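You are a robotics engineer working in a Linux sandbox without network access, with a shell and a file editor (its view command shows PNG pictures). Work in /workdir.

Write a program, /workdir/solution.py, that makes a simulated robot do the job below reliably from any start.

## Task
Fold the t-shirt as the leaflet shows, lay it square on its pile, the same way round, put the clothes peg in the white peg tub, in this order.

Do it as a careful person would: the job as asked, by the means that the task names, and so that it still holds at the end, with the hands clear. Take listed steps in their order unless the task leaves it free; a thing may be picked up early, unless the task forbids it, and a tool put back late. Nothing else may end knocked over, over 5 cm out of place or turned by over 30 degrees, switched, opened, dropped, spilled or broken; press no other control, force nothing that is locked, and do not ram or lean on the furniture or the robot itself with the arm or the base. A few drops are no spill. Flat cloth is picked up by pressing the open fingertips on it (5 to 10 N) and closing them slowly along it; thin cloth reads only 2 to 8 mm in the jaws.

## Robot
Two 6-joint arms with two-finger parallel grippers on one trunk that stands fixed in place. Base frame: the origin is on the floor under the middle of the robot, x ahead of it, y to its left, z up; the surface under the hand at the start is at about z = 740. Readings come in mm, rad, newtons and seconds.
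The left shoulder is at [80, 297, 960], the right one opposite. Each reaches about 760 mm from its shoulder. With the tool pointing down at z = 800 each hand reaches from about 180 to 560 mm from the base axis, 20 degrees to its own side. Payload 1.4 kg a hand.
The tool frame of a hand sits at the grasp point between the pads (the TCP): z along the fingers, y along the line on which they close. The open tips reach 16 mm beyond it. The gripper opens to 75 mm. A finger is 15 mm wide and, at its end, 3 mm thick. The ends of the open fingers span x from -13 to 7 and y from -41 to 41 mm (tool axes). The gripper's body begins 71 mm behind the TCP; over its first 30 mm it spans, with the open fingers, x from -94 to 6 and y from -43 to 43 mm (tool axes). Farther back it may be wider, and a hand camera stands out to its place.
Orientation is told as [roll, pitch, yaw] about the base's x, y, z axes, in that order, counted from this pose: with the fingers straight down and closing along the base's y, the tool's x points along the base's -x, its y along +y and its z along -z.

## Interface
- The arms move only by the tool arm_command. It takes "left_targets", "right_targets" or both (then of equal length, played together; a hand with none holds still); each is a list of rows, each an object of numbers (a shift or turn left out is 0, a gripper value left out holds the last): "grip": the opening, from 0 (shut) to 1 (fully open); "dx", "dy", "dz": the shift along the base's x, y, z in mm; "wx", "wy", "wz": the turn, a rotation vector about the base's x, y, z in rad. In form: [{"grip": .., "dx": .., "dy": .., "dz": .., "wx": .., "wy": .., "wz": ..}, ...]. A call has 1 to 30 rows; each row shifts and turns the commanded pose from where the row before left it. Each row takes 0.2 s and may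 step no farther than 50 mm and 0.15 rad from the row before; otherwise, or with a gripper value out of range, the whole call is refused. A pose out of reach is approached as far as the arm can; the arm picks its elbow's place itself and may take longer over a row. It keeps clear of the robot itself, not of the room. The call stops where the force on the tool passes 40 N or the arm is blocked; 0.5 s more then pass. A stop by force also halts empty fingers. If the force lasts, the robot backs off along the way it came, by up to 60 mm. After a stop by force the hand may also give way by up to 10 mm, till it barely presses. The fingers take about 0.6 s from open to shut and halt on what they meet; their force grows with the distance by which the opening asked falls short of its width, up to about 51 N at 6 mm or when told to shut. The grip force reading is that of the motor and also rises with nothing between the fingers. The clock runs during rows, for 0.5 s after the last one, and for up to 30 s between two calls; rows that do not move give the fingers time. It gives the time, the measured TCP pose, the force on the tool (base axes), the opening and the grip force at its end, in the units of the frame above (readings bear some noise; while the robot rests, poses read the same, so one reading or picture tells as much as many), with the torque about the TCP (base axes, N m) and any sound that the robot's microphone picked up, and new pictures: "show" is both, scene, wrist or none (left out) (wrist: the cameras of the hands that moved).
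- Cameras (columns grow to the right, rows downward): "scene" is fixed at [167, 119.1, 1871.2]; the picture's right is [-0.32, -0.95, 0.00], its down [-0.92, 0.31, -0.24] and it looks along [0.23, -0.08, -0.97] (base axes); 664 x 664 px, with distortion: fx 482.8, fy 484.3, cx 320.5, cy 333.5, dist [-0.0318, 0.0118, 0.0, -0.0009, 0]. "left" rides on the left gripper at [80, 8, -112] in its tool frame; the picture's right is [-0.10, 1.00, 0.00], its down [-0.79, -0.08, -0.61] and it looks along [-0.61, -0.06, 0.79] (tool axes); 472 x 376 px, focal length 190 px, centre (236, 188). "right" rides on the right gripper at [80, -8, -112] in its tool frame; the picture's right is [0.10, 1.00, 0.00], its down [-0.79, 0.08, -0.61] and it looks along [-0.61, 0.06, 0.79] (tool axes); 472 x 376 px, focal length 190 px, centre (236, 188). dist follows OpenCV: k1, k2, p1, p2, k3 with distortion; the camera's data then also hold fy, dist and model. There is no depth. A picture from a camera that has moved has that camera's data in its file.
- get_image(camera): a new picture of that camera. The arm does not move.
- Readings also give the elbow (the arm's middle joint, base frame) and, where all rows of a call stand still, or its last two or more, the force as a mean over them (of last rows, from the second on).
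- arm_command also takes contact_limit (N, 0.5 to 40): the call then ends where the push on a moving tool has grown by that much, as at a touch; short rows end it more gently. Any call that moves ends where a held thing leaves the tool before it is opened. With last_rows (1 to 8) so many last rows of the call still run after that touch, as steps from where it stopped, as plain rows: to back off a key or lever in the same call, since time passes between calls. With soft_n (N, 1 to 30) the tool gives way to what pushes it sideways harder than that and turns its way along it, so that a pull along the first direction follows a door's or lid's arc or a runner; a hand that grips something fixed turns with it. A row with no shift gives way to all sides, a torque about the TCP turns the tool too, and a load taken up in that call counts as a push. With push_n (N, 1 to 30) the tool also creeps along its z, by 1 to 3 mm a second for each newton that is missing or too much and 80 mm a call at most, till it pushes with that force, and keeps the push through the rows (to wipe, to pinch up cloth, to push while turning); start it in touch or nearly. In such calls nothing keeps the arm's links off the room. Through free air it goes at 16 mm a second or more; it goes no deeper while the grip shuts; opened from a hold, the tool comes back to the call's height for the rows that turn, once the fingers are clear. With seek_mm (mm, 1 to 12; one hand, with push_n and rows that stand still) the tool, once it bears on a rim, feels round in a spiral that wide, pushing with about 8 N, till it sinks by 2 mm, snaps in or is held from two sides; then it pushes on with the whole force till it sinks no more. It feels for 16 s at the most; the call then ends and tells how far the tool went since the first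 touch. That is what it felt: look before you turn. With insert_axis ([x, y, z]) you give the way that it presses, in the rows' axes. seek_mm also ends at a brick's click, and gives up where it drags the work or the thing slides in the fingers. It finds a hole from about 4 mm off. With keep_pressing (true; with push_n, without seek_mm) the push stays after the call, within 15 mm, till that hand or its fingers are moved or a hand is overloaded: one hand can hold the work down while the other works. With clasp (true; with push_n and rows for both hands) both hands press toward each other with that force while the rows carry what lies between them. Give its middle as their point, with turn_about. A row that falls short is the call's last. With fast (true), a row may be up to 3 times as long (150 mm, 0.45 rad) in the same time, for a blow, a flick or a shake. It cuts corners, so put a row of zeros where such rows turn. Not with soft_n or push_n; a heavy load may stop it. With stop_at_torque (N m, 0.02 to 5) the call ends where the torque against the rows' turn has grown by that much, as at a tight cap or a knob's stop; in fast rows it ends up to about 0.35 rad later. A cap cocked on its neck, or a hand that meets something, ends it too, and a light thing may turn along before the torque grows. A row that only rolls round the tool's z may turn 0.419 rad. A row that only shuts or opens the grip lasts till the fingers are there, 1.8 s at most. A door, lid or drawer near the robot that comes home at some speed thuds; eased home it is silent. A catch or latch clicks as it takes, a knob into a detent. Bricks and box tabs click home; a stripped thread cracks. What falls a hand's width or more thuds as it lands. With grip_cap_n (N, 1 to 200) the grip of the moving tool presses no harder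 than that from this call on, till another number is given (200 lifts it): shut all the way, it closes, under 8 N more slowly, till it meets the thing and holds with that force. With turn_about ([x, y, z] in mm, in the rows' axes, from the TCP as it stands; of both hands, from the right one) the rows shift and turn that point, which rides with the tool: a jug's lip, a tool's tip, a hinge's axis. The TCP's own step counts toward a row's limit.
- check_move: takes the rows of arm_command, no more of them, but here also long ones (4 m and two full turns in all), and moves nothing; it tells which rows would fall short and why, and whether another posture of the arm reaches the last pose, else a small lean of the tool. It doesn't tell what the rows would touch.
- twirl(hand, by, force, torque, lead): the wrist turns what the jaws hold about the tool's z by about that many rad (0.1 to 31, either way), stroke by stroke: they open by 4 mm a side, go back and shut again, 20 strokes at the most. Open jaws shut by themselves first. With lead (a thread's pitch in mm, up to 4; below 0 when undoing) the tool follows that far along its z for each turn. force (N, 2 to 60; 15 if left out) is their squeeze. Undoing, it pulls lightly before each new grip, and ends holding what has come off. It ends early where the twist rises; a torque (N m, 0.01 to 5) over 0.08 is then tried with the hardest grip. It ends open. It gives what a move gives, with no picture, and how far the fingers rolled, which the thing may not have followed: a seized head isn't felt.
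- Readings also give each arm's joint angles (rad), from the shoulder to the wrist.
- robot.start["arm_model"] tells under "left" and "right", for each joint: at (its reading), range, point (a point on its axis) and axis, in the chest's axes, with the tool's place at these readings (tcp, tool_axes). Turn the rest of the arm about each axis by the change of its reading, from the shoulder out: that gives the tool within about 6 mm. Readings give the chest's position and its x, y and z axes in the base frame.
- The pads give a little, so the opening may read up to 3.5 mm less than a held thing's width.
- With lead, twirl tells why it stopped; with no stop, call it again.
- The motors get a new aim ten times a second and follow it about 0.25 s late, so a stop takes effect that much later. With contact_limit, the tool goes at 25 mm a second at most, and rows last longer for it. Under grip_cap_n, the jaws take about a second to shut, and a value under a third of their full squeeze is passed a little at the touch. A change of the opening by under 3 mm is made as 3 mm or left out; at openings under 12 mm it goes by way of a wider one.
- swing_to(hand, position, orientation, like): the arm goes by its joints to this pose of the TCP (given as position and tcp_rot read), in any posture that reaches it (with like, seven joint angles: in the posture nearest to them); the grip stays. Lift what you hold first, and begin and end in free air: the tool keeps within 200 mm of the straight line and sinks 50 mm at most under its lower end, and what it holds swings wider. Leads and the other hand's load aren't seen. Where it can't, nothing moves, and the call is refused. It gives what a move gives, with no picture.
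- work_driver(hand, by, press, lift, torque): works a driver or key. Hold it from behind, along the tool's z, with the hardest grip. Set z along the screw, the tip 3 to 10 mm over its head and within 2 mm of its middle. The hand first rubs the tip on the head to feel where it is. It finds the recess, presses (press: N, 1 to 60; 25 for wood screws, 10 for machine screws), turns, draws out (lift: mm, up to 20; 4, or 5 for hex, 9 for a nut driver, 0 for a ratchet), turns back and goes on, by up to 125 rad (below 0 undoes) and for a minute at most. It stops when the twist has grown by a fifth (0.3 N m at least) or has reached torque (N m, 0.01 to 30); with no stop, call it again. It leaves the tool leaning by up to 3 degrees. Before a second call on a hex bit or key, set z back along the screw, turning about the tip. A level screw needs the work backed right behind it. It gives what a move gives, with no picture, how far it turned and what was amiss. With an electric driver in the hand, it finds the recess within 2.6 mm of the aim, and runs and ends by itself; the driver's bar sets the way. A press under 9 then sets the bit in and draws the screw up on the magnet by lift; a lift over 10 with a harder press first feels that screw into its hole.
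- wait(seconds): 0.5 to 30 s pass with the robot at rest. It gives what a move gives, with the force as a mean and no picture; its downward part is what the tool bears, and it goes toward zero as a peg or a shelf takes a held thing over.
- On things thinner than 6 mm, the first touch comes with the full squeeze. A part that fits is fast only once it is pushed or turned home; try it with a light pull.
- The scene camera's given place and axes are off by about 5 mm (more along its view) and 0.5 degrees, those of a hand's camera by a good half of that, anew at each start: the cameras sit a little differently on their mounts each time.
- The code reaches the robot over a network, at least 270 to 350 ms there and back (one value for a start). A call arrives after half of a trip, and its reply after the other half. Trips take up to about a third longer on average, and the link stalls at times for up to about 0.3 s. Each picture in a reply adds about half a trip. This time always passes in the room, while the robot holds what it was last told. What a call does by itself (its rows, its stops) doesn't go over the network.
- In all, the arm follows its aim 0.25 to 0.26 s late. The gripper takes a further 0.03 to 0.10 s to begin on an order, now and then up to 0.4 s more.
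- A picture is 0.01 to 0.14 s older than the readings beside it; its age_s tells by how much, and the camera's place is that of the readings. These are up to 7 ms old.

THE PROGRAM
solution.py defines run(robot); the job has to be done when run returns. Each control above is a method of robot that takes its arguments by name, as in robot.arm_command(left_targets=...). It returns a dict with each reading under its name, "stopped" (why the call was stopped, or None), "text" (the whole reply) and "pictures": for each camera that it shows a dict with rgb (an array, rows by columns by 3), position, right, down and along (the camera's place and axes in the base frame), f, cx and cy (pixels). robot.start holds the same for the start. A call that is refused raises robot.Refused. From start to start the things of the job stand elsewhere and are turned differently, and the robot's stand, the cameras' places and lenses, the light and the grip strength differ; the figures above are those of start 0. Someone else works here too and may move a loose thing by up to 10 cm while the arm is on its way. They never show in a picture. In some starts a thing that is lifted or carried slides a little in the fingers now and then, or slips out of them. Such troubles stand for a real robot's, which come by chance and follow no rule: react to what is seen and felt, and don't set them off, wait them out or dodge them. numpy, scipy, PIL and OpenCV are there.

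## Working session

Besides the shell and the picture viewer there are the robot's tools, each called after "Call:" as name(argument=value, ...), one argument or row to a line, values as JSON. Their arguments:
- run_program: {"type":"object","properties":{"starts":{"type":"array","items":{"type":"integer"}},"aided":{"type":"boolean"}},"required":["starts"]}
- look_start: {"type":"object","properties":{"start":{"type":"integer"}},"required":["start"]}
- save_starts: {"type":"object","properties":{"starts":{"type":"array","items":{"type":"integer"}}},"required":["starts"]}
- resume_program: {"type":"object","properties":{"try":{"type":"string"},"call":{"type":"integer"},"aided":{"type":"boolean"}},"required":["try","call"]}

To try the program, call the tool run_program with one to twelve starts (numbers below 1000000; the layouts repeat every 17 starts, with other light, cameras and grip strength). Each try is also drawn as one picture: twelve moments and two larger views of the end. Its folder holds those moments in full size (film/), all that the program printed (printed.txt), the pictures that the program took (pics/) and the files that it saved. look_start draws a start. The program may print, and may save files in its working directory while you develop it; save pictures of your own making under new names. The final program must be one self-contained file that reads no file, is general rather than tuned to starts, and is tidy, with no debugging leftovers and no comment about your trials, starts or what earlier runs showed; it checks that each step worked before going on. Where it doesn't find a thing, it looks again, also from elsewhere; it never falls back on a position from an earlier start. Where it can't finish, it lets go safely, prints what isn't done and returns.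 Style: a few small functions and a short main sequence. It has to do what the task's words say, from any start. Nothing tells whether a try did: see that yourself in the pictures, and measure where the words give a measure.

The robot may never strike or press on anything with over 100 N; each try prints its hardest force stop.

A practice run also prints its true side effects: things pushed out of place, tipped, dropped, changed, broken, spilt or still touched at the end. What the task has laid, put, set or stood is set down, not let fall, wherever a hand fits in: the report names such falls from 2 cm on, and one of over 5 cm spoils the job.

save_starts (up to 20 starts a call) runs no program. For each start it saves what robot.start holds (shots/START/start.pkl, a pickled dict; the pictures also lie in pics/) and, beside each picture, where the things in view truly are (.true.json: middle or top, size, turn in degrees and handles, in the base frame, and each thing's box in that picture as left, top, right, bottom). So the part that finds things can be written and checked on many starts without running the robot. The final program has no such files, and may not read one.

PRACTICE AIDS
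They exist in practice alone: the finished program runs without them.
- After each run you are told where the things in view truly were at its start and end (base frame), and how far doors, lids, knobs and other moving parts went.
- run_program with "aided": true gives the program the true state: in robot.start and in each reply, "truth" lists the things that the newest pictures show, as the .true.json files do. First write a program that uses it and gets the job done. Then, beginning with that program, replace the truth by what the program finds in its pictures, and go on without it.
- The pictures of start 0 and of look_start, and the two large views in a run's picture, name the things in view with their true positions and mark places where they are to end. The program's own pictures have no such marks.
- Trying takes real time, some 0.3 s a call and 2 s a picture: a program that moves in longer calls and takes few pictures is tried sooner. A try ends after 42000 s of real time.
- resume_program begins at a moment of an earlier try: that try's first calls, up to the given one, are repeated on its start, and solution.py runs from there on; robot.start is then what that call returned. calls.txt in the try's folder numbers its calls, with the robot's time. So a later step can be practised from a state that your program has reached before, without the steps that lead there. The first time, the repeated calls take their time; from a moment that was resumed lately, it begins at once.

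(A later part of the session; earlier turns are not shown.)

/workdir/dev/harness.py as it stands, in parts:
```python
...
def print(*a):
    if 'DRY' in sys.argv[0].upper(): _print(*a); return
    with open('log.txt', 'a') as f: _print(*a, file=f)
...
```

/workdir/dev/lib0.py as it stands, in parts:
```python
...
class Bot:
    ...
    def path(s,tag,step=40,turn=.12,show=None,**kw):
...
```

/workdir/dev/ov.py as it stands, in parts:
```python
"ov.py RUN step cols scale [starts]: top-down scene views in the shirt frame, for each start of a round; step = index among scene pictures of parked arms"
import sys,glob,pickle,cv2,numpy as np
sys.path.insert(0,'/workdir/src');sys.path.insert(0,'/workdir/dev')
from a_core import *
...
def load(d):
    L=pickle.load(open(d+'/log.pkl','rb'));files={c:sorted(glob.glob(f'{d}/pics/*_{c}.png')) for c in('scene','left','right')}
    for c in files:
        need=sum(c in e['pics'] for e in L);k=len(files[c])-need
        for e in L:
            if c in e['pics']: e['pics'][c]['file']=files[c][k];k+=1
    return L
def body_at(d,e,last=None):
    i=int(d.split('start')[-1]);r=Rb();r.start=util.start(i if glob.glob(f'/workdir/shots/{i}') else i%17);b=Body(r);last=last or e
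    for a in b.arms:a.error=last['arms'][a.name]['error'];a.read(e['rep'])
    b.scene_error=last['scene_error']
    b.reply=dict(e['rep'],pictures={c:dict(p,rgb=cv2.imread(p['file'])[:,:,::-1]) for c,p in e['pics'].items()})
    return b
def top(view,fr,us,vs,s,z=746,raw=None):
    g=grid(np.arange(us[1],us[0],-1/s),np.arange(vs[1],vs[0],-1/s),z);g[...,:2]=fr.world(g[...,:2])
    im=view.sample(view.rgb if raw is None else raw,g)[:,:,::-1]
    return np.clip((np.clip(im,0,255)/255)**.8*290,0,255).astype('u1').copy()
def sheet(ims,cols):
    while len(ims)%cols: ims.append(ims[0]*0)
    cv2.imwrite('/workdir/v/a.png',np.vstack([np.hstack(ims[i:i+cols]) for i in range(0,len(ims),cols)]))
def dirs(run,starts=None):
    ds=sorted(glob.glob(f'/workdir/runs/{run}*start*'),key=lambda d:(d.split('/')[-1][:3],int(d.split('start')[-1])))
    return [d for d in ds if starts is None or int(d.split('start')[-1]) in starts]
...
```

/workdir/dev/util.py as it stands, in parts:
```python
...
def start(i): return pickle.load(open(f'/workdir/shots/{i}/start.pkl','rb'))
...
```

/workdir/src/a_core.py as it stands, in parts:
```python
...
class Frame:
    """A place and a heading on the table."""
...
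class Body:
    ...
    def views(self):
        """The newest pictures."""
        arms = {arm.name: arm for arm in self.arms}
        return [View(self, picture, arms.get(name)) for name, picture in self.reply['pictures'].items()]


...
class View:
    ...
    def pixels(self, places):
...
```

View /workdir/v/b.png

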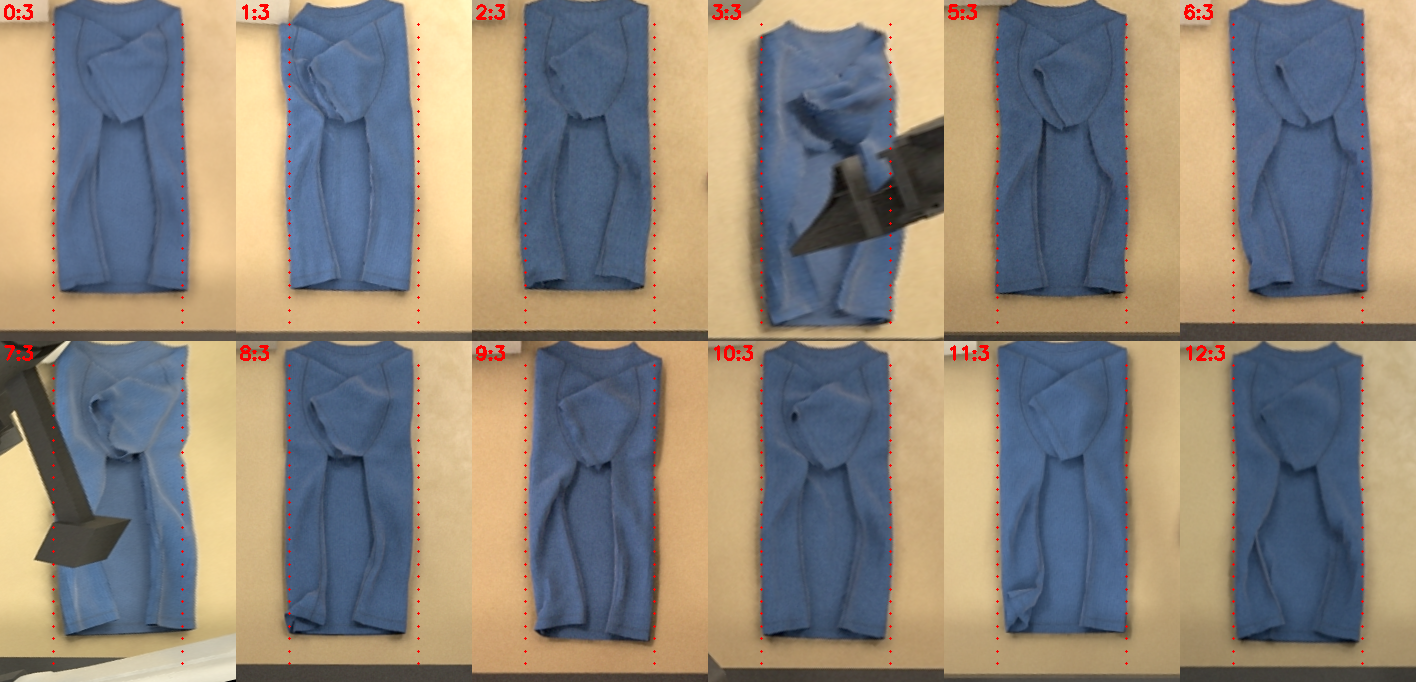

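View /workdir/v/a.png

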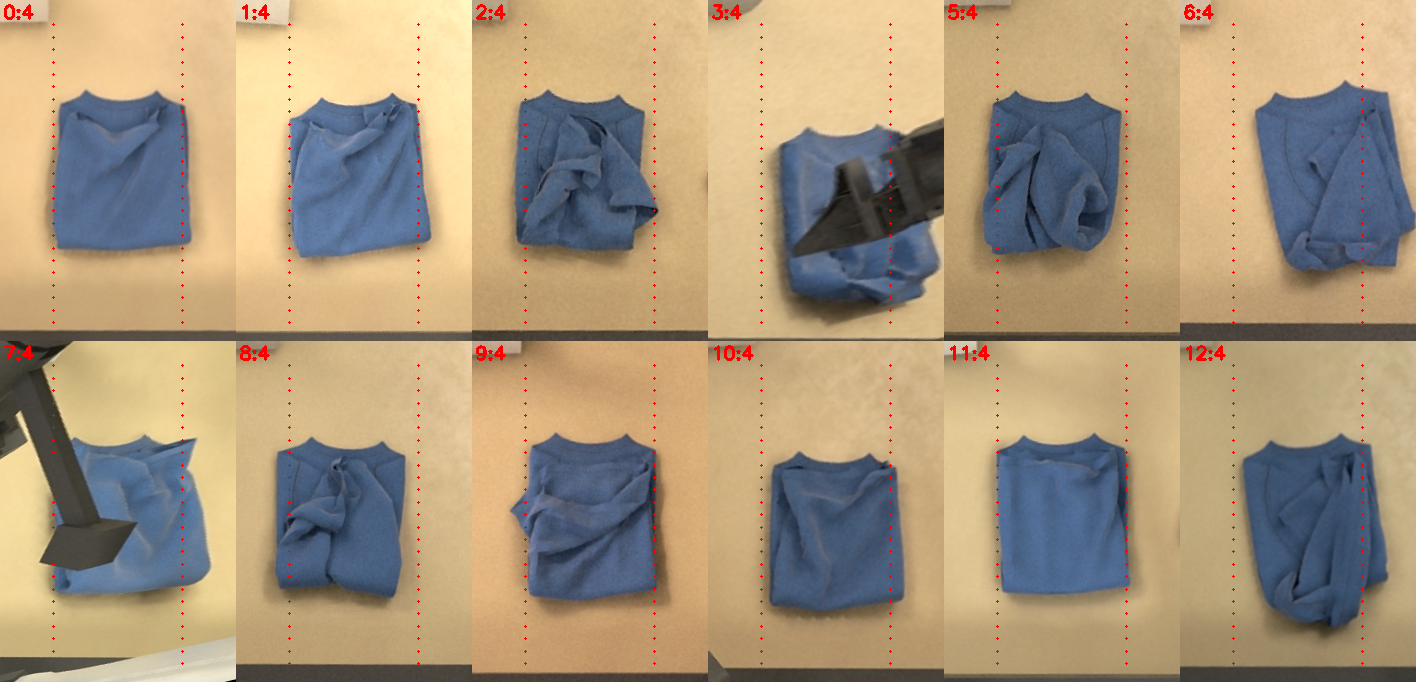

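```bash
cd /workdir; cat > dev/pv.py <<'E'
"pv.py RUN [starts]: final scene view in the pile frame"
import sys;sys.path.insert(0,'/workdir/dev')
from ov import *
ims=[]
for d in dirs(sys.argv[1],eval(sys.argv[2]) if len(sys.argv)>2 else None):
    L=load(d);E=[e for e in L if 'pile' in e.get('notes',{})]
    if not E: continue
    e=E[-1];fr=Frame(*e['notes']['pile']);b=body_at(d,e);v=[v for v in b.views() if v.arm is None][0];s=.62
    im=top(v,fr,(-210,230),(-200,180),s,z=795,raw=b.reply['pictures']['scene']['rgb'])
    cv2.rectangle(im,(int((180-107)*s),int((230-122)*s)),(int((180+107)*s),int((230+122)*s)),(0,0,255),1)
    cv2.putText(im,d.split('start')[-1],(3,18),0,.6,(0,0,255),2);ims.append(im)
sheet(ims,6)
E
python dev/pv.py 007; for s in 0 1 3 6 7 9 10 11 12; do echo "== $s"; awk '/^strip/{f=1} f' runs/007_start$s/log.txt | grep -E " (pinch|transfer) " | sed -e 's/T=[0-9]* //' | cut -c1-135 | head -5; done
```

```text
== 0
 57 pinch     t=176.0 l tip [235.5  87.5 741.6] miss [-7.4 -1.2 -1.4] F [-7.2, 2.2, 6.6] w 1.5 51.1 
 57 pinch     t=176.0 r tip [238.7 -47.9 743.3] miss [-5.9 -0.   0.3] F [-6.4, -3.0, 12.8] w 3.8 20.2 
 65 transfer  t=205.0 l tip [352.3  22.  919.4] miss [ 3.1 -2.3 -0.6] F [-6.4, 8.1, -3.9] w 74.9 0.0 
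 69 pinch     t=215.0 l tip [308.1  27.5 743.1] miss [-11.1   1.7  -0.9] F [-5.9, 5.8, 10.3] w 4.2 11.9 
 70 transfer  t=218.5 l tip [ 393.4   21.9 1010.1] miss [ 4.3 -6.5  4.5] F [-6.9, 9.4, -7.1] w 4.2 10.9 
== 1
 59 pinch     t=178.6 l tip [236.1  -0.6 736.1] miss [-7.2  5.  -6.9] F [-5.6, 3.4, 8.8] w 1.9 7.6 
 59 pinch     t=178.6 r tip [ 246.  -138.1  746. ] miss [-1.6  2.   3. ] F [-7.3, -1.8, 13.9] w 4.5 53.8 
 70 pinch     t=215.9 l tip [382.9   3.5 744.8] miss [-2.9 13.6  0.8] F [-6.3, 6.3, 11.9] w 4.2 13.6 
 71 transfer  t=219.2 l tip [403.7 -50.8 986.2] miss [12.5 -1.1 -2.4] F [-0.6, 1.0, -3.5] w 3.8 11.6 
 72 transfer  t=223.8 l tip [321.4 439.4 983. ] miss [-2.9 -0.7 -4.6] F [-6.9, -3.4, -3.8] w 3.8 11.1 
== 3
 51 pinch     t=151.4 l tip [250.1 147.3 742.8] miss [-2.2 -2.5 -0.2] F [-5.2, -0.7, 7.4] w 0.0 39.5 
 51 pinch     t=151.4 r tip [249.    8.4 742.7] miss [-6.2  1.  -0.3] F [-6.2, -3.7, 11.5] w 4.4 11.6 
 62 transfer  t=184.4 r tip [401.3 -12.  748.7] miss [-0.6 -2.2  0.7] F [-1.8, 0.9, 7.2] w 30.3 0.3 
 67 transfer  t=196.2 l tip [407.  140.9 755.1] miss [-2.6 41.1 -4.8] F [-6.2, 17.0, 16.1] w 54.1 1.7 
 68 transfer  t=198.4 l tip [406.2 118.3 741.9] miss [-1.3 -0.1 -2.3] F [-0.7, -1.3, 3.9] w 4.4 9.4 
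== 6
 59 pinch     t=174.6 l tip [226.5 137.2 745. ] miss [0. 0. 0.] F [-1.9, 3.0, 19.7] w 35.1 0.1 NOT OK
 59 pinch     t=174.6 r tip [231.7  -7.2 742.4] miss [0. 0. 0.] F [-1.5, -0.9, 14.0] w 35.5 0.0 NOT OK
 67 transfer  t=203.1 l tip [303.2  -5.3 919.8] miss [-27.4  -1.3  -0.2] F [-4.4, 6.9, -2.0] w 75.1 0.0 
 73 pinch     t=215.4 l tip [282.4   4.1 744.2] miss [-11.6   1.9   0.2] F [-5.2, 2.8, 13.6] w 0.0 40.9 
 74 transfer  t=218.9 l tip [ 354.9   28.1 1047.6] miss [-7.9 13.2 -3.2] F [0.8, 2.0, -2.1] w 0.0 40.8 
== 7
 60 pinch     t=172.7 l tip [241.  -64.2 741.7] miss [-6.  -1.8 -1.3] F [-5.1, 6.1, 11.7] w 5.4 6.2 
 60 pinch     t=172.7 r tip [ 247.3 -196.   742.7] miss [-5.  -0.7 -0.3] F [-6.2, 1.3, 9.8] w 3.6 8.4 
 73 transfer  t=209.8 l tip [403.1 -49.1 751.8] miss [ 2.  15.9 -8.2] F [-6.1, 9.1, 6.4] w 54.0 0.5 
 74 transfer  t=211.9 l tip [400.6 -48.9 744.5] miss [ 0.7 -2.6  0.3] F [1.3, -1.9, 3.9] w 6.8 47.8 
 75 transfer  t=215.5 l tip [387.4 -73.8 999.4] miss [-15.1  12.4  -3.1] F [0.6, 1.0, -3.1] w 6.8 46.6 
== 9
 59 pinch     t=171.6 l tip [220.8  -1.  742.2] miss [0. 0. 0.] F [-1.3, 0.2, 8.3] w 36.0 0.2 NOT OK
 59 pinch     t=171.6 r tip [ 214.4 -141.4  740.6] miss [0. 0. 0.] F [-0.9, 0.1, 15.0] w 36.0 0.1 NOT OK
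 67 transfer  t=200.8 l tip [318.3 -67.2 915.4] miss [-29.3  11.6  -4.6] F [-5.7, 10.2, -3.0] w 75.0 0.1 
 73 pinch     t=213.6 l tip [309.9 -68.8 743.5] miss [-13.6   7.5  -0.5] F [-6.1, 5.0, 14.8] w 7.0 21.7 
 74 transfer  t=217.1 l tip [ 382.   -51.2 1002.2] miss [-11.5  21.3  -1.4] F [5.0, -6.0, 3.9] w 6.5 18.4 
== 10
 61 pinch     t=176.8 l tip [248.   98.4 744. ] miss [-2.1 -3.5  1. ] F [-6.5, 1.5, 9.3] w 4.0 5.9 
 61 pinch     t=176.8 r tip [244.4 -32.7 741.5] miss [-4.3  0.5 -1.5] F [-5.5, -2.3, 7.2] w 3.8 13.6 
 72 pinch     t=211.7 l tip [388.6  99.9 746.9] miss [0.1 9.  2.9] F [-4.8, 5.0, 13.4] w 4.2 53.2 
 73 transfer  t=215.0 l tip [391.7  55.1 993.4] miss [ 3.1  4.1 -0.8] F [-0.7, 0.6, -3.9] w 4.2 52.8 
 74 transfer  t=218.9 l tip [309.  526.3 992.2] miss [-3.4  3.2 -1. ] F [-6.4, -5.3, -5.3] w 4.0 53.1 
== 11
 59 pinch     t=175.6 l tip [235.8  36.8 744. ] miss [-7.6 -3.8  1. ] F [-6.3, 3.5, 11.8] w 3.5 18.9 
 59 pinch     t=175.6 r tip [237.5 -93.5 741. ] miss [-6.2  0.3 -2. ] F [-6.9, -2.2, 6.7] w 3.5 15.7 
 70 transfer  t=210.1 r tip [376.9 -81.4 746.6] miss [-5.5 -4.  -1.4] F [0.8, 0.8, 7.3] w 29.6 0.1 
 74 transfer  t=220.4 l tip [399.5  47.1 756.7] miss [ 4.2 10.5 -3.3] F [-5.0, 6.3, 6.3] w 55.0 0.0 
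 75 transfer  t=222.7 l tip [393.8  49.3 747.2] miss [-0.3 -6.   3. ] F [0.4, -1.8, 5.2] w 7.8 19.2 
== 12
 58 pinch     t=170.4 l tip [227.1 -51.6 745.9] miss [0. 0. 0.] F [-2.2, 2.3, 15.3] w 35.6 0.0 NOT OK
 58 pinch     t=170.4 r tip [ 218.5 -188.3  742.6] miss [0. 0. 0.] F [-1.3, -5.3, 19.3] w 35.6 0.1 NOT OK
 66 transfer  t=200.0 l tip [ 342.6 -123.8  928.6] miss [-22.1  35.3   8.6] F [-3.8, 4.0, -0.4] w 74.8 0.1 
 71 pinch     t=211.8 l tip [ 318.8 -160.4  754.4] miss [-27.6  -7.7  10.4] F [-10.1, 8.7, 16.0] w 7.6 52.9 
 72 transfer  t=214.9 l tip [ 412.3 -140.2  972.8] miss [ -3.6   3.8 -11.1] F [4.1, -5.0, -0.7] w 7.0 49.9 
```

View /workdir/v/a.png

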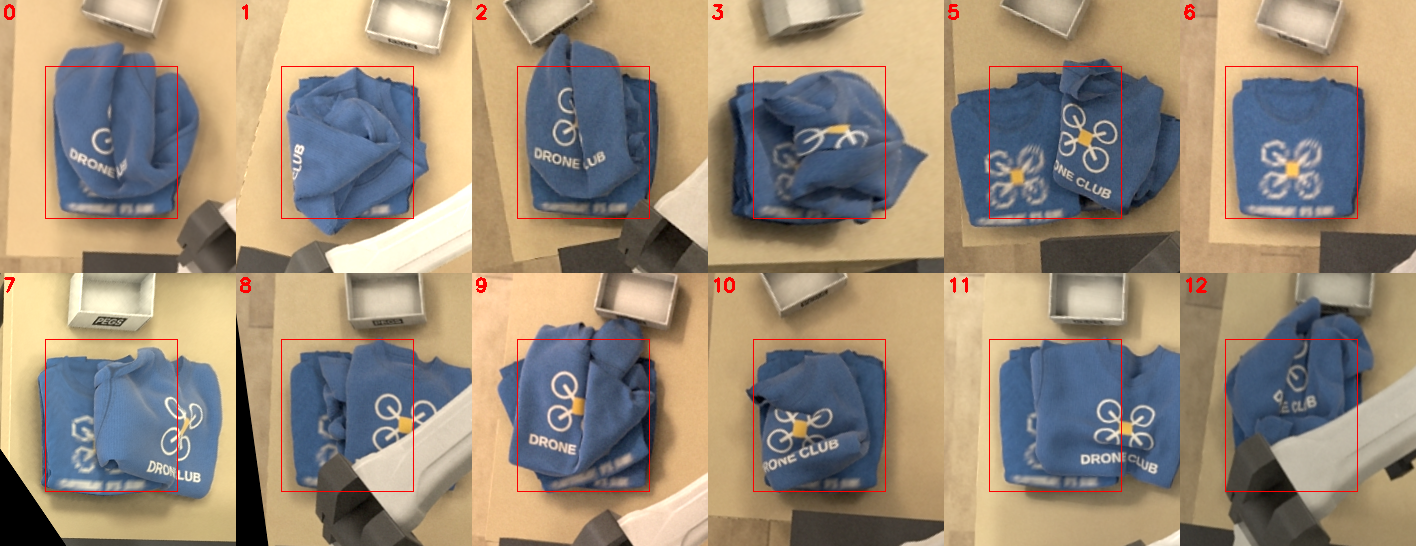

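```bash
cd /workdir; cat > dev/seq.py <<'E'
"seq.py RUN START who cam cols scale [first]: pictures of the calls made by a function"
import sys;sys.path.insert(0,'/workdir/dev')
from ov import *
run,starts,who,cams,cols,s=sys.argv[1],eval(sys.argv[2]),sys.argv[3].split(','),sys.argv[4].split(','),int(sys.argv[5]),float(sys.argv[6]);first=int(sys.argv[7]) if len(sys.argv)>7 else 0
ims=[]
for d in dirs(run,starts):
  L=load(d)
  for c in cams:
    for i,e in enumerate(L):
        if e['who'] in who and c in e['pics'] and i+1>=first:
            im=cv2.imread(e['pics'][c]['file'])
            if c=='scene':
                b=body_at(d,e);v=[v for v in b.views() if v.arm is None][0];t=[t for t in e['rep']['truth'] if 'club' in t['name']][0]
                p=v.pixels(np.array([t['centre']],float))[0];k=v.lens[0,0]/np.linalg.norm(v.place-t['centre']);w=int(290*k)
                im=cv2.getRectSubPix(im,(2*w,int(2*w*.8)),tuple(map(float,p)))
            else: im=im[::-1,::-1]
            im=cv2.resize(im,(int(472*s),int(376*s)),interpolation=cv2.INTER_CUBIC);im=np.clip((im/255)**.8*290,0,255).astype('u1')
            cv2.putText(im,d.split('start')[-1]+':'+str(i+1),(3,18),0,.6,(0,0,255),2);ims.append(im)
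sheet(ims,cols)
E
python dev/seq.py 007 [11] transfer left,scene 4 0.75; cat > dev/tr.py <<'E'
"tr.py RUN starts first last: truth of the shirt after each call, in the calibrated frame"
import sys;sys.path.insert(0,'/workdir/dev')
from ov import *
np.set_printoptions(precision=0,suppress=True,linewidth=200)
for d in dirs(sys.argv[1],eval(sys.argv[2])):
    L=load(d);print(d[-8:])
    for i,e in enumerate(L):
        t=[t for t in e['rep'].get('truth',[]) if 'club' in t['name']]
        if t and int(sys.argv[3])<=i+1<=int(sys.argv[4]) and e['who'] not in('hover','look','aside'):
            t=t[0];f=lambda p:','.join(str(int(x)) for x in p)
            print(' ',i+1,e['who'][:6],' '.join(n[0]+'='+f(e['arms'][n]['tip'])+' w%.1f'%e['rep'][n+'_gripper_width'] for n in e['moved']),'| c',f(t['centre']),'top',int(t['top_z']),'neck',f(t['neck']),'hem',' '.join(f(p) for p in t['own_corners'][:2]),'| box',' '.join(f(p[:2]) for p in t['corners']))
E
python dev/tr.py 007 [11] 57 83; grep -A12 "   pack" runs/007_start11/log.txt | head -3 | cut -c1-100
```

```text
_start11
  59 pinch l=235,36,744 w3.5 r=237,-93,740 w3.5 | c 480,-21,747 top 770 neck 697,-19,742 hem 241,-54,759 265,55,763 | box 688,84 239,66 230,-112 687,-123
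  60 fold_h l=199,33,987 w3.5 r=202,-87,991 w3.5 | c 341,-22,806 top 1013 neck 532,-16,742 hem 205,-50,1009 231,51,970 | box 518,85 199,61 165,-76 525,-120
  61 fold_h l=379,41,889 w3.5 r=382,-90,893 w3.5 | c 380,-21,771 top 911 neck 531,-16,742 hem 395,-52,910 404,59,869 | box 517,85 271,76 286,-127 524,-120
  62 fold_h l=491,43,767 w3.5 r=496,-86,768 w3.5 | c 403,-21,752 top 787 neck 531,-16,742 hem 510,-50,780 496,51,750 | box 517,86 292,77 301,-127 524,-121
  63 let_go l=535,48,856 w30.0 r=534,-86,845 w29.6 | c 403,-21,752 top 780 neck 531,-16,742 hem 521,-47,744 496,51,750 | box 517,86 292,77 301,-127 524,-120
  66 park l=247,470,994 w74.9 r=250,-471,999 w74.5 | c 403,-21,752 top 780 neck 531,-16,742 hem 521,-47,744 496,51,750 | box 517,86 292,77 301,-127 524,-120
  70 transf r=376,-81,746 w29.6 | c 403,-21,751 top 779 neck 531,-16,742 hem 518,-49,745 496,51,750 | box 517,86 292,77 302,-127 524,-120
  74 transf l=399,47,756 w55.0 | c 403,-21,751 top 779 neck 531,-16,742 hem 518,-49,745 496,50,750 | box 517,86 292,77 302,-127 524,-120
  75 transf l=393,49,747 w7.8 | c 402,-21,751 top 782 neck 527,-12,742 hem 516,-46,745 489,52,750 | box 504,90 294,78 302,-127 524,-118
  77 transf l=394,16,1005 w7.4 | c 416,19,904 top 1050 neck 486,77,920 hem 543,9,789 487,56,990 | box 481,112 342,79 357,-41 542,2
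  78 transf l=366,517,1000 w7.4 | c 380,500,903 top 1041 neck 459,573,911 hem 498,477,786 457,550,974 | box 466,603 313,583 336,383 498,477
  79 transf l=370,362,853 w7.4 | c 379,428,820 top 901 neck 478,432,787 hem 496,481,788 469,385,827 | box 471,531 286,491 348,354 479,345
  80 transf l=372,310,795 w7.4 | c 382,397,801 top 870 neck 493,405,783 hem 497,479,785 479,347,790 | box 474,514 279,466 354,289 486,304
  81 transf l=375,241,877 w11.7 | c 386,319,821 top 905 neck 497,280,800 hem 502,435,777 475,241,839 | box 502,435 289,416 286,227 485,214
   pack [398.9 -21.2] 3.5885807876262525 [243.8 224.9] 1.0
 66 park      t=200.4 T=63504 l tip [247.8 470.8 994.9] miss [-2.2  0.8 -5.1] F [-2.9, -3.8, -5.2] w
 66 park      t=200.4 T=63504 r tip [ 250.4 -471.1  999.3] miss [ 0.4 -1.1 -0.7] F [-5.1, 5.1, -5.3]
```

View /workdir/v/a.png

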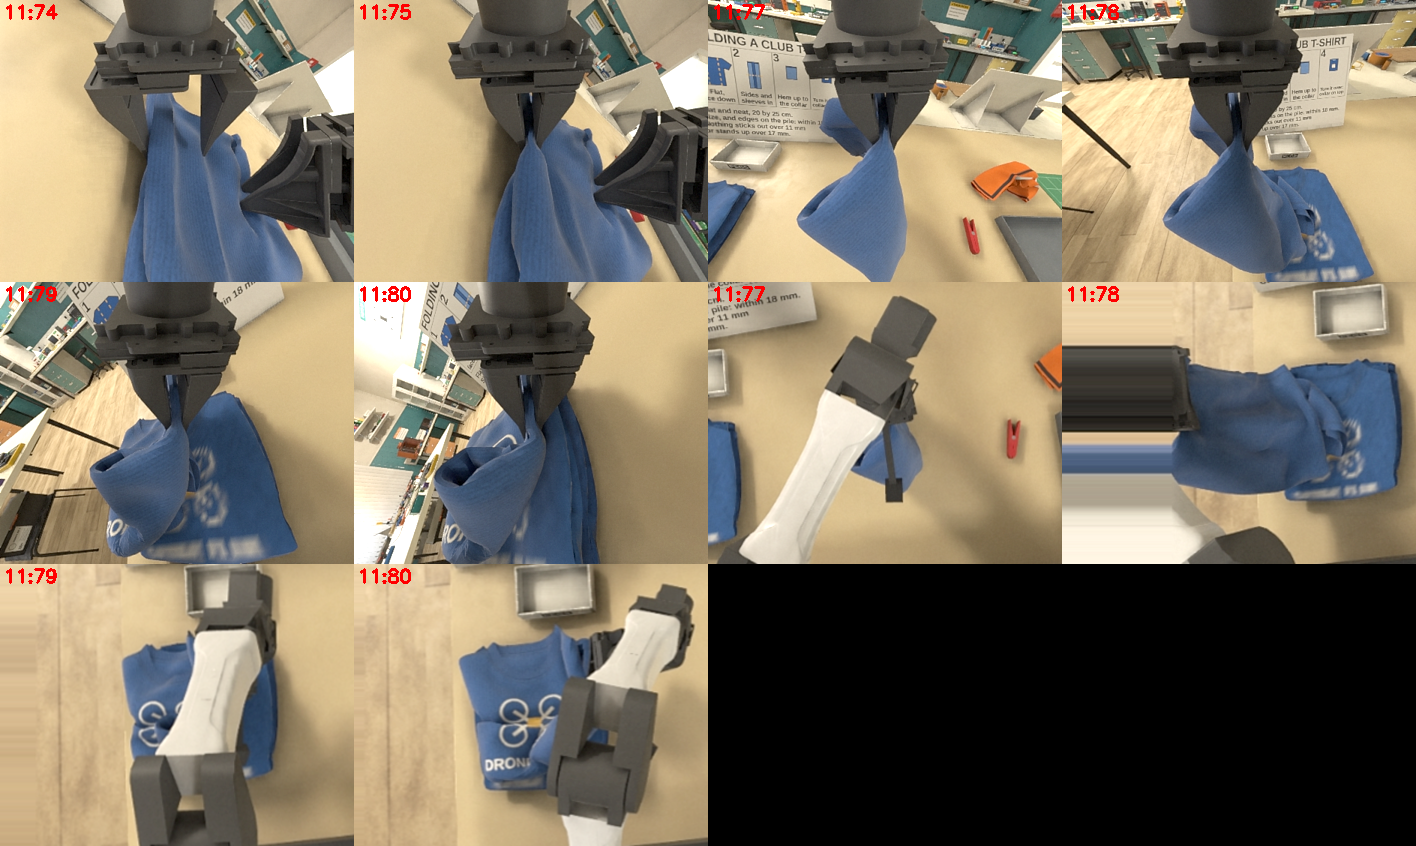

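```bash
cd /workdir; cat > /tmp/e.py <<'E'
import sys;sys.path.insert(0,'/workdir/dev')
from ov import *
ims=[]
for d in dirs('007',[7,8,11]):
    L=load(d)
    for e in [e for e in L if e['who']=='look'][-4:]:
        im=cv2.imread(e['pics']['left']['file']);im=im[:270,56:416][::-1,::-1]
        im=np.clip((im/255)**.8*300,0,255).astype('u1');cv2.putText(im,d.split('start')[-1],(3,18),0,.6,(0,0,255),2);ims.append(im)
sheet(ims,4)
for d in dirs('007',[5,9]):
    L=load(d);print(d[-8:])
    for i,e in list(enumerate(L))[-12:-4]:
        t=[t for t in e['rep'].get('truth',[]) if 'folded' in t['name'] and t['centre'][2]>760]
        print(i+1,e['who'],e['arms']['left']['tip'].round(),e['rep']['left_contact_force'],e['rep']['left_gripper_width'],t and (t[0]['centre'],t[0]['yaw']))
E
python /tmp/e.py; python dev/tr.py 007 [7,8] 74 83
```

```text
7_start5
68 hover [415. 133. 777.] [-0.1, -0.6, 3.0] 52.4 ([316.0, 416.0, 771.0], -93.0)
69 pinch [409. 121. 745.] [-4.7, 5.3, 13.2] 7.7 ([316.0, 416.0, 771.0], -93.0)
70 transfer [400.  81. 969.] [-1.3, 1.5, -3.7] 7.6 ([316.0, 416.0, 771.0], -93.0)
71 transfer [317. 542. 965.] [-6.9, -4.9, -4.9] 7.6 ([302.0, 487.0, 775.0], -85.0)
72 transfer [311. 404. 835.] [0.6, 0.2, 3.0] 7.4 ([326.0, 431.0, 780.0], -95.0)
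73 transfer [307. 370. 795.] [-3.8, 4.7, 5.1] 7.2 ([325.0, 408.0, 771.0], -94.0)
74 transfer [299. 294. 873.] [0.0, 2.5, -3.4] 12.4 ([301.0, 488.0, 771.0], -86.0)
75 look [283. 424. 987.] [-6.5, -3.9, -3.8] 75.1 ([301.0, 488.0, 771.0], -86.0)
7_start9
72 hover [293. -71. 756.] [-2.3, 2.1, 1.2] 52.2 ([369.0, 339.0, 771.0], -84.0)
73 pinch [310. -69. 743.] [-6.1, 5.0, 14.8] 7.0 ([369.0, 339.0, 771.0], -84.0)
74 transfer [ 382.  -51. 1002.] [5.0, -6.0, 3.9] 6.5 []
75 transfer [ 490.  367. 1002.] [8.5, 3.0, 2.9] 5.0 ([378.0, 364.0, 771.0], -63.0)
76 transfer [343. 353. 855.] [5.2, 1.3, -0.5] 5.0 ([378.0, 364.0, 771.0], -62.0)
77 transfer [302. 351. 795.] [2.7, -1.2, 4.7] 5.0 ([378.0, 364.0, 771.0], -62.0)
78 let_go [260. 347. 874.] [0.2, -2.3, -1.5] 30.0 ([378.0, 364.0, 771.0], -62.0)
79 look [334. 347. 986.] [-6.6, -0.2, -4.7] 75.0 ([378.0, 364.0, 771.0], -62.0)
7_start7
  74 transf l=400,-48,744 w6.8 | c 402,-120,752 top 779 neck 528,-108,742 hem 516,-143,746 508,-85,747 | box 510,-14 289,-21 303,-226 530,-205
  75 transf l=387,-73,999 w6.8 | c 398,-79,898 top 1037 neck 484,-14,918 hem 491,-78,769 479,-35,959 | box 452,23 317,-23 366,-161 498,-80
  76 transf l=360,429,996 w6.8 | c 365,399,904 top 1038 neck 428,474,901 hem 461,337,783 450,451,950 | box 423,514 309,498 301,291 405,238
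  77 transf l=365,275,849 w6.5 | c 363,328,818 top 894 neck 454,367,814 hem 462,327,786 456,294,799 | box 442,426 271,391 331,265 466,240
  78 transf l=369,225,797 w6.5 | c 367,301,802 top 867 neck 464,332,800 hem 463,326,783 469,278,791 | box 458,391 272,376 327,218 476,215
  79 transf l=371,154,874 w10.4 | c 375,225,822 top 903 neck 486,201,803 hem 464,314,783 474,151,827 | box 460,334 293,333 285,175 472,108
7_start8
  74 transf l=402,15,749 w8.7 | c 392,-47,753 top 790 neck 522,-54,742 hem 410,-63,758 386,-38,778 | box 302,52 286,-132 512,-149 509,50
  76 transf l=401,-18,992 w8.3 | c 421,-20,913 top 1026 neck 537,-8,929 hem 515,10,789 409,-66,953 | box 528,39 326,26 344,-54 564,-17
  77 transf l=374,466,987 w8.0 | c 387,467,909 top 1018 neck 500,481,908 hem 491,392,783 380,428,942 | box 506,517 299,516 365,367 491,392
  78 transf l=380,314,847 w7.7 | c 374,378,819 top 874 neck 470,385,791 hem 491,394,783 385,304,783 | box 483,469 312,477 291,281 483,302
  79 transf l=387,273,799 w7.6 | c 380,351,804 top 851 neck 488,366,791 hem 491,394,783 390,300,782 | box 482,456 288,417 290,256 494,272
  80 transf l=383,203,871 w11.9 | c 386,268,822 top 892 neck 485,255,785 hem 487,376,783 399,187,807 | box 475,406 293,350 318,154 475,167
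```

View /workdir/v/a.png

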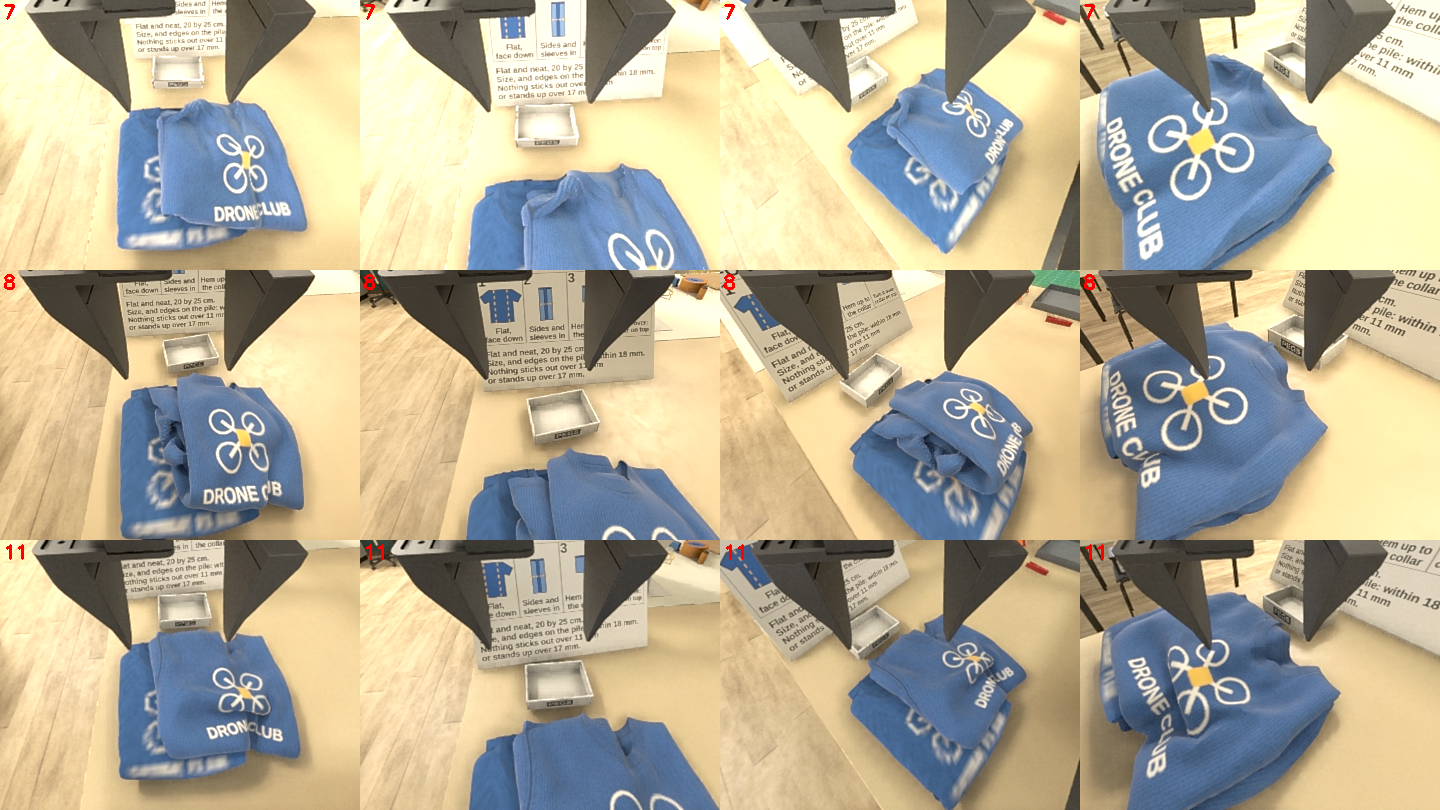

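```bash
cd /workdir; cat > dev/moved.py <<'E'
import sys;sys.path.insert(0,'/workdir/dev')
from ov import *
for d in dirs(sys.argv[1]):
    L=load(d);seen={};out=[]
    for i,e in enumerate(L):
        for t in e['rep'].get('truth',[]):
            if 'club' in t['name'] or 'centre' not in t: continue
            p=np.r_[t['centre'],t.get('yaw',0)];k=t['name'];old=seen.setdefault(k,[])
            if not any(np.abs(p-o).max()<4 for o in old):
                if len(old)>=(2 if 'folded' in k else 1): out.append(f"{i+1}:{e['who'][:5]} {k[:6]} {p.astype(int).tolist()}")
                old.append(p)
    if out: print(d[-8:],'; '.join(out))
E
python dev/moved.py 007; python dev/seq.py 007 [5,9,0] transfer left 5 0.6; python dev/tr.py 007 [5,9] 70 76 | cut -c1-150
```

```text
7_start5 71:trans folded [302, 487, 775, -85]; 71:trans folded [327, 435, 782, -95]; 72:trans folded [326, 431, 780, -95]; 73:trans folded [325, 408, 771, -94]; 73:trans folded [301, 487, 771, -86]
7_start9 75:trans folded [378, 364, 771, -63]
7_start5
  70 transf l=399,80,968 w7.6 | c 403,77,868 top 1005 neck 470,137,878 hem 459,63,762 443,75,954 | box 524,143 310,132 362,3 478,26
  71 transf l=317,541,964 w7.6 | c 333,477,888 top 1000 neck 381,549,858 hem 421,405,817 362,539,949 | box 390,587 238,586 285,328 457,375
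  72 transf l=310,404,834 w7.4 | c 326,426,819 top 874 neck 375,503,812 hem 428,401,802 356,421,825 | box 414,508 212,460 285,324 456,366
  73 transf l=307,369,795 w7.2 | c 326,399,803 top 862 neck 381,464,823 hem 425,372,793 354,394,799 | box 430,468 234,449 281,312 444,331
  74 transf l=299,294,872 w12.4 | c 323,343,814 top 897 neck 385,353,809 hem 426,373,766 343,305,852 | box 262,427 214,277 446,331 449,403
7_start9
  73 pinch l=309,-68,743 w7.0 | c 392,-70,752 top 792 neck 530,-71,742 hem 498,-102,747 424,53,747 | box 524,25 280,19 289,-161 519,-175
  74 transf l=381,-51,1002 w6.5 | c 390,-76,903 top 1033 neck 393,-70,775 hem 410,-136,826 379,-14,783 | box 421,-6 344,23 330,-130 456,-145
  75 transf l=490,366,1001 w5.0 | c 506,366,885 top 1022 neck 542,360,779 hem 486,392,797 464,281,778 | box 505,472 469,463 470,272 552,285
  76 transf l=342,353,855 w5.0 | c 438,362,809 top 875 neck 532,366,765 hem 485,393,786 463,288,766 | box 326,452 348,331 541,277 515,432
```

View /workdir/v/a.png

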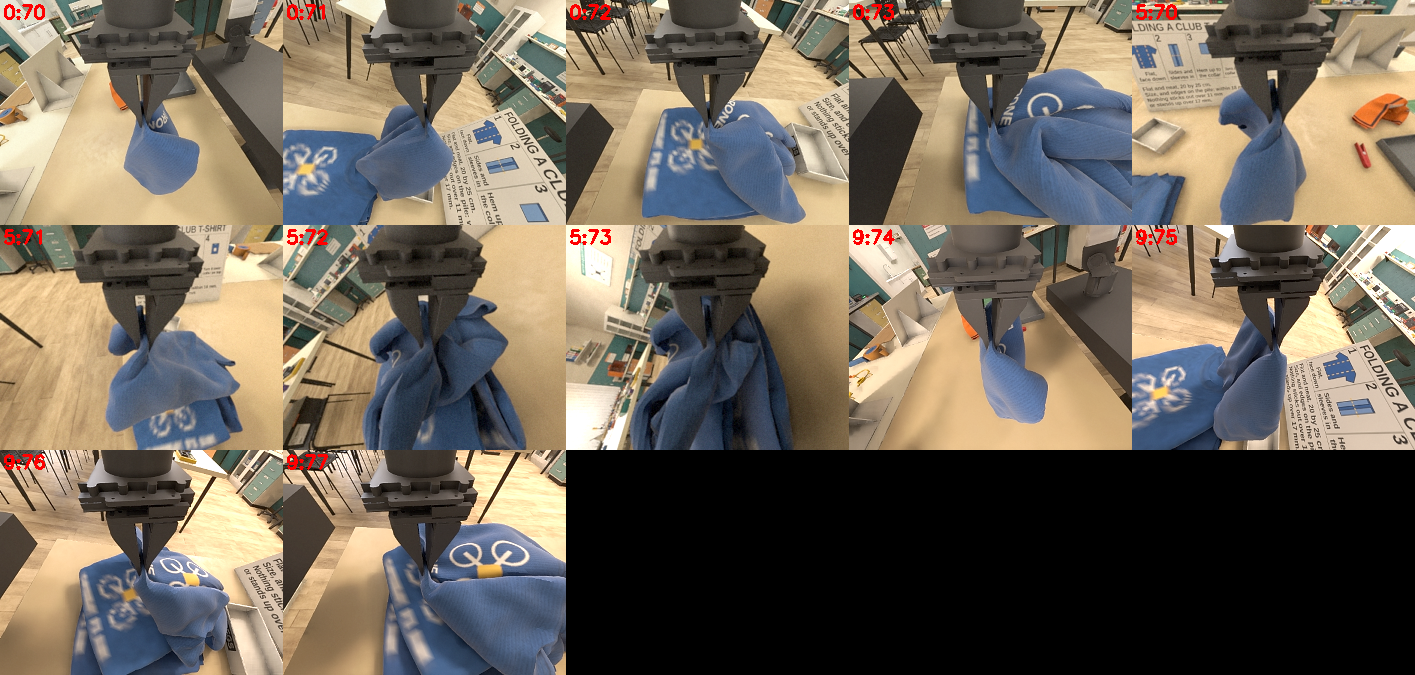

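```bash
cd /workdir; cat > solution.py <<'E'
import time
def run(robot):
    t = time.time()
    print('begin', round(t % 1e4, 1), sorted(k for k in robot.start if not k.startswith(('left', 'right'))), list(robot.start['pictures']))
    for _ in range(3):
        robot.wait(seconds=2)
    print('end', round(time.time() % 1e4, 1))
E
```

```text
(no output)
```

Call:
resume_program(
  try="007_start0",
  call=2,
)

```text
start 0: the program ran to its end; ended at 16 s after 3 calls; force stops 0; side effects: none; picture: runs/008_start0/film.png
truly, at the start (base frame, mm): blue club t-shirt middle [434.0, 30.0, 742.0], its own corners (two of the hem, then the upper outer ends) [[174.0, -152.0, 742.0], [174.0, 212.0, 743.0], [561.0, 305.0, 743.0], [561.0, -245.0, 743.0]], the middle of its top edge [658.0, 30.0, 742.0], 100% lying open; clothes peg middle [428.0, -221.0, 748.0], turned 5.0 degrees; folded blue t-shirt middle [339.0, 411.0, 771.0], turned -88.0 degrees; folded blue t-shirt middle [350.0, 405.0, 750.0], turned -90.0 degrees; field tray middle [315.0, -397.0, 755.0], turned -90.0 degrees; peg tub middle [584.0, 408.0, 756.0], turned -105.0 degrees; landing cloth middle [547.0, -381.0, 769.0], its own corners [[525.0, -363.0, 767.0], [570.0, -483.0, 745.0], [479.0, -280.0, 766.0], [564.0, -322.0, 740.0]], 16% lying open; leaflet middle [758.0, 354.0, 873.0], turned -90.0 degrees
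truly, at the end (base frame, mm): blue club t-shirt middle [434.0, 30.0, 742.0], its own corners (two of the hem, then the upper outer ends) [[174.0, -152.0, 742.0], [174.0, 212.0, 743.0], [561.0, 305.0, 743.0], [561.0, -245.0, 743.0]], the middle of its top edge [658.0, 30.0, 742.0], 100% lying open; clothes peg middle [428.0, -221.0, 748.0], turned 5.0 degrees; white peg tub top [584.0, 408.0, 744.0], turned -105.0 degrees; folded blue t-shirt middle [339.0, 411.0, 771.0], turned -88.0 degrees; folded blue t-shirt middle [350.0, 405.0, 750.0], turned -90.0 degrees; field tray middle [315.0, -397.0, 755.0], turned -90.0 degrees; landing cloth middle [547.0, -381.0, 769.0], its own corners [[525.0, -363.0, 767.0], [570.0, -483.0, 745.0], [479.0, -280.0, 766.0], [564.0, -322.0, 740.0]], 16% lying open; peg tub middle [584.0, 408.0, 756.0], turned -105.0 degrees; leaflet middle [758.0, 354.0, 873.0], turned -90.0 degrees
begin 5976.5 ['arm_model', 'chest axes', 'chest position', 'pictures', 'stopped', 't', 'text'] ['right', 'left']
end 6005.9
```

Call:
resume_program(
  try="007_start11",
  call=2,
)

```text
start 11: the program ran to its end; ended at 15 s after 3 calls; force stops 0; side effects: none; picture: runs/009_start11/film.png
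truly, at the start (base frame, mm): blue club t-shirt middle [434.0, -20.0, 742.0], its own corners (two of the hem, then the upper outer ends) [[174.0, -202.0, 742.0], [174.0, 162.0, 743.0], [561.0, 255.0, 743.0], [561.0, -295.0, 743.0]], the middle of its top edge [658.0, -20.0, 742.0], 100% lying open; clothes peg middle [399.0, -231.0, 748.0], turned -13.0 degrees; white peg tub top [587.0, 365.0, 744.0], turned -90.0 degrees; folded blue t-shirt middle [378.0, 400.0, 771.0], turned -88.0 degrees; folded blue t-shirt middle [388.0, 393.0, 750.0], turned -91.0 degrees; field tray middle [315.0, -447.0, 755.0], turned -90.0 degrees; landing cloth middle [547.0, -431.0, 769.0], its own corners [[525.0, -413.0, 767.0], [570.0, -533.0, 745.0], [479.0, -330.0, 766.0], [564.0, -372.0, 740.0]], 16% lying open; peg tub middle [587.0, 365.0, 756.0], turned -90.0 degrees
truly, at the end (base frame, mm): blue club t-shirt middle [434.0, -20.0, 742.0], its own corners (two of the hem, then the upper outer ends) [[174.0, -202.0, 742.0], [174.0, 162.0, 743.0], [561.0, 255.0, 743.0], [561.0, -295.0, 743.0]], the middle of its top edge [658.0, -20.0, 742.0], 100% lying open; clothes peg middle [399.0, -231.0, 748.0], turned -13.0 degrees; white peg tub top [587.0, 365.0, 744.0], turned -90.0 degrees; folded blue t-shirt middle [378.0, 400.0, 771.0], turned -88.0 degrees; folded blue t-shirt middle [388.0, 393.0, 750.0], turned -91.0 degrees; field tray middle [315.0, -447.0, 755.0], turned -90.0 degrees; landing cloth middle [547.0, -431.0, 769.0], its own corners [[525.0, -413.0, 767.0], [570.0, -533.0, 745.0], [479.0, -330.0, 766.0], [564.0, -372.0, 740.0]], 16% lying open; peg tub middle [587.0, 365.0, 756.0], turned -90.0 degrees
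begin 6087.5 ['arm_model', 'chest axes', 'chest position', 'pictures', 'stopped', 't', 'text'] ['right', 'left']
end 6114.3
```

```bash
cd /workdir; python - <<'E'
import sys;sys.path.insert(0,'/workdir/dev')
from ov import *
np.set_printoptions(precision=2,suppress=True,linewidth=170)
s=util.start(0);m=s['arm_model']['left'];print(np.array(m['range']).T);print(np.array(m['point']).T.round())
L=load('runs/007_start11');
print([(e['who'][:5],round(e['t']-p['t'],1),int(e['T']-p['T'])) for p,e in zip(L,L[1:]) if e['T']-p['T']>60])
print('idle',sum(e['T']-p['T'] for p,e in zip(L,L[1:]) if e['T']-p['T']<=60))
E
python dev/ov.py 007 2,3 8 0.5 "[8,11,9,6]" "(-170,170)"
```

```text
[[-2.58 -1.54  0.    0.03 -1.54  0.03 -2.06]
 [ 3.02  2.06  0.    3.05  1.54  3.11  2.06]]
[[ 60.  80.  80. 159. 407. 447. 408.]
 [300. 297. 297. 284. 244. 238. 244.]
 [-41.   0.   0. 252. 232. 158. 122.]]
[('pinch', 3.9, 304), ('flip', 3.5, 417), ('let_g', 2.9, 236), ('pinch', 4.2, 243), ('flip', 5.7, 554), ('let_g', 2.9, 141), ('pinch', 3.9, 234), ('flip', 3.5, 287), ('let_g', 2.8, 154), ('pinch', 4.1, 158), ('flip', 5.8, 402), ('let_g', 2.9, 105), ('slide', 3.5, 114), ('pinch', 4.0, 165), ('fold_', 2.8, 258), ('fold_', 3.2, 293), ('fold_', 3.5, 219), ('let_g', 3.5, 232), ('trans', 1.8, 80), ('hover', 3.4, 317), ('hover', 1.9, 138), ('hover', 1.9, 120), ('trans', 3.1, 212), ('trans', 2.3, 156), ('aside', 5.1, 359), ('trans', 3.5, 136), ('trans', 4.2, 158), ('trans', 2.8, 115), ('trans', 2.9, 96), ('trans', 3.2, 79), ('look', 3.2, 69)]
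idle 513.2080781459808
```

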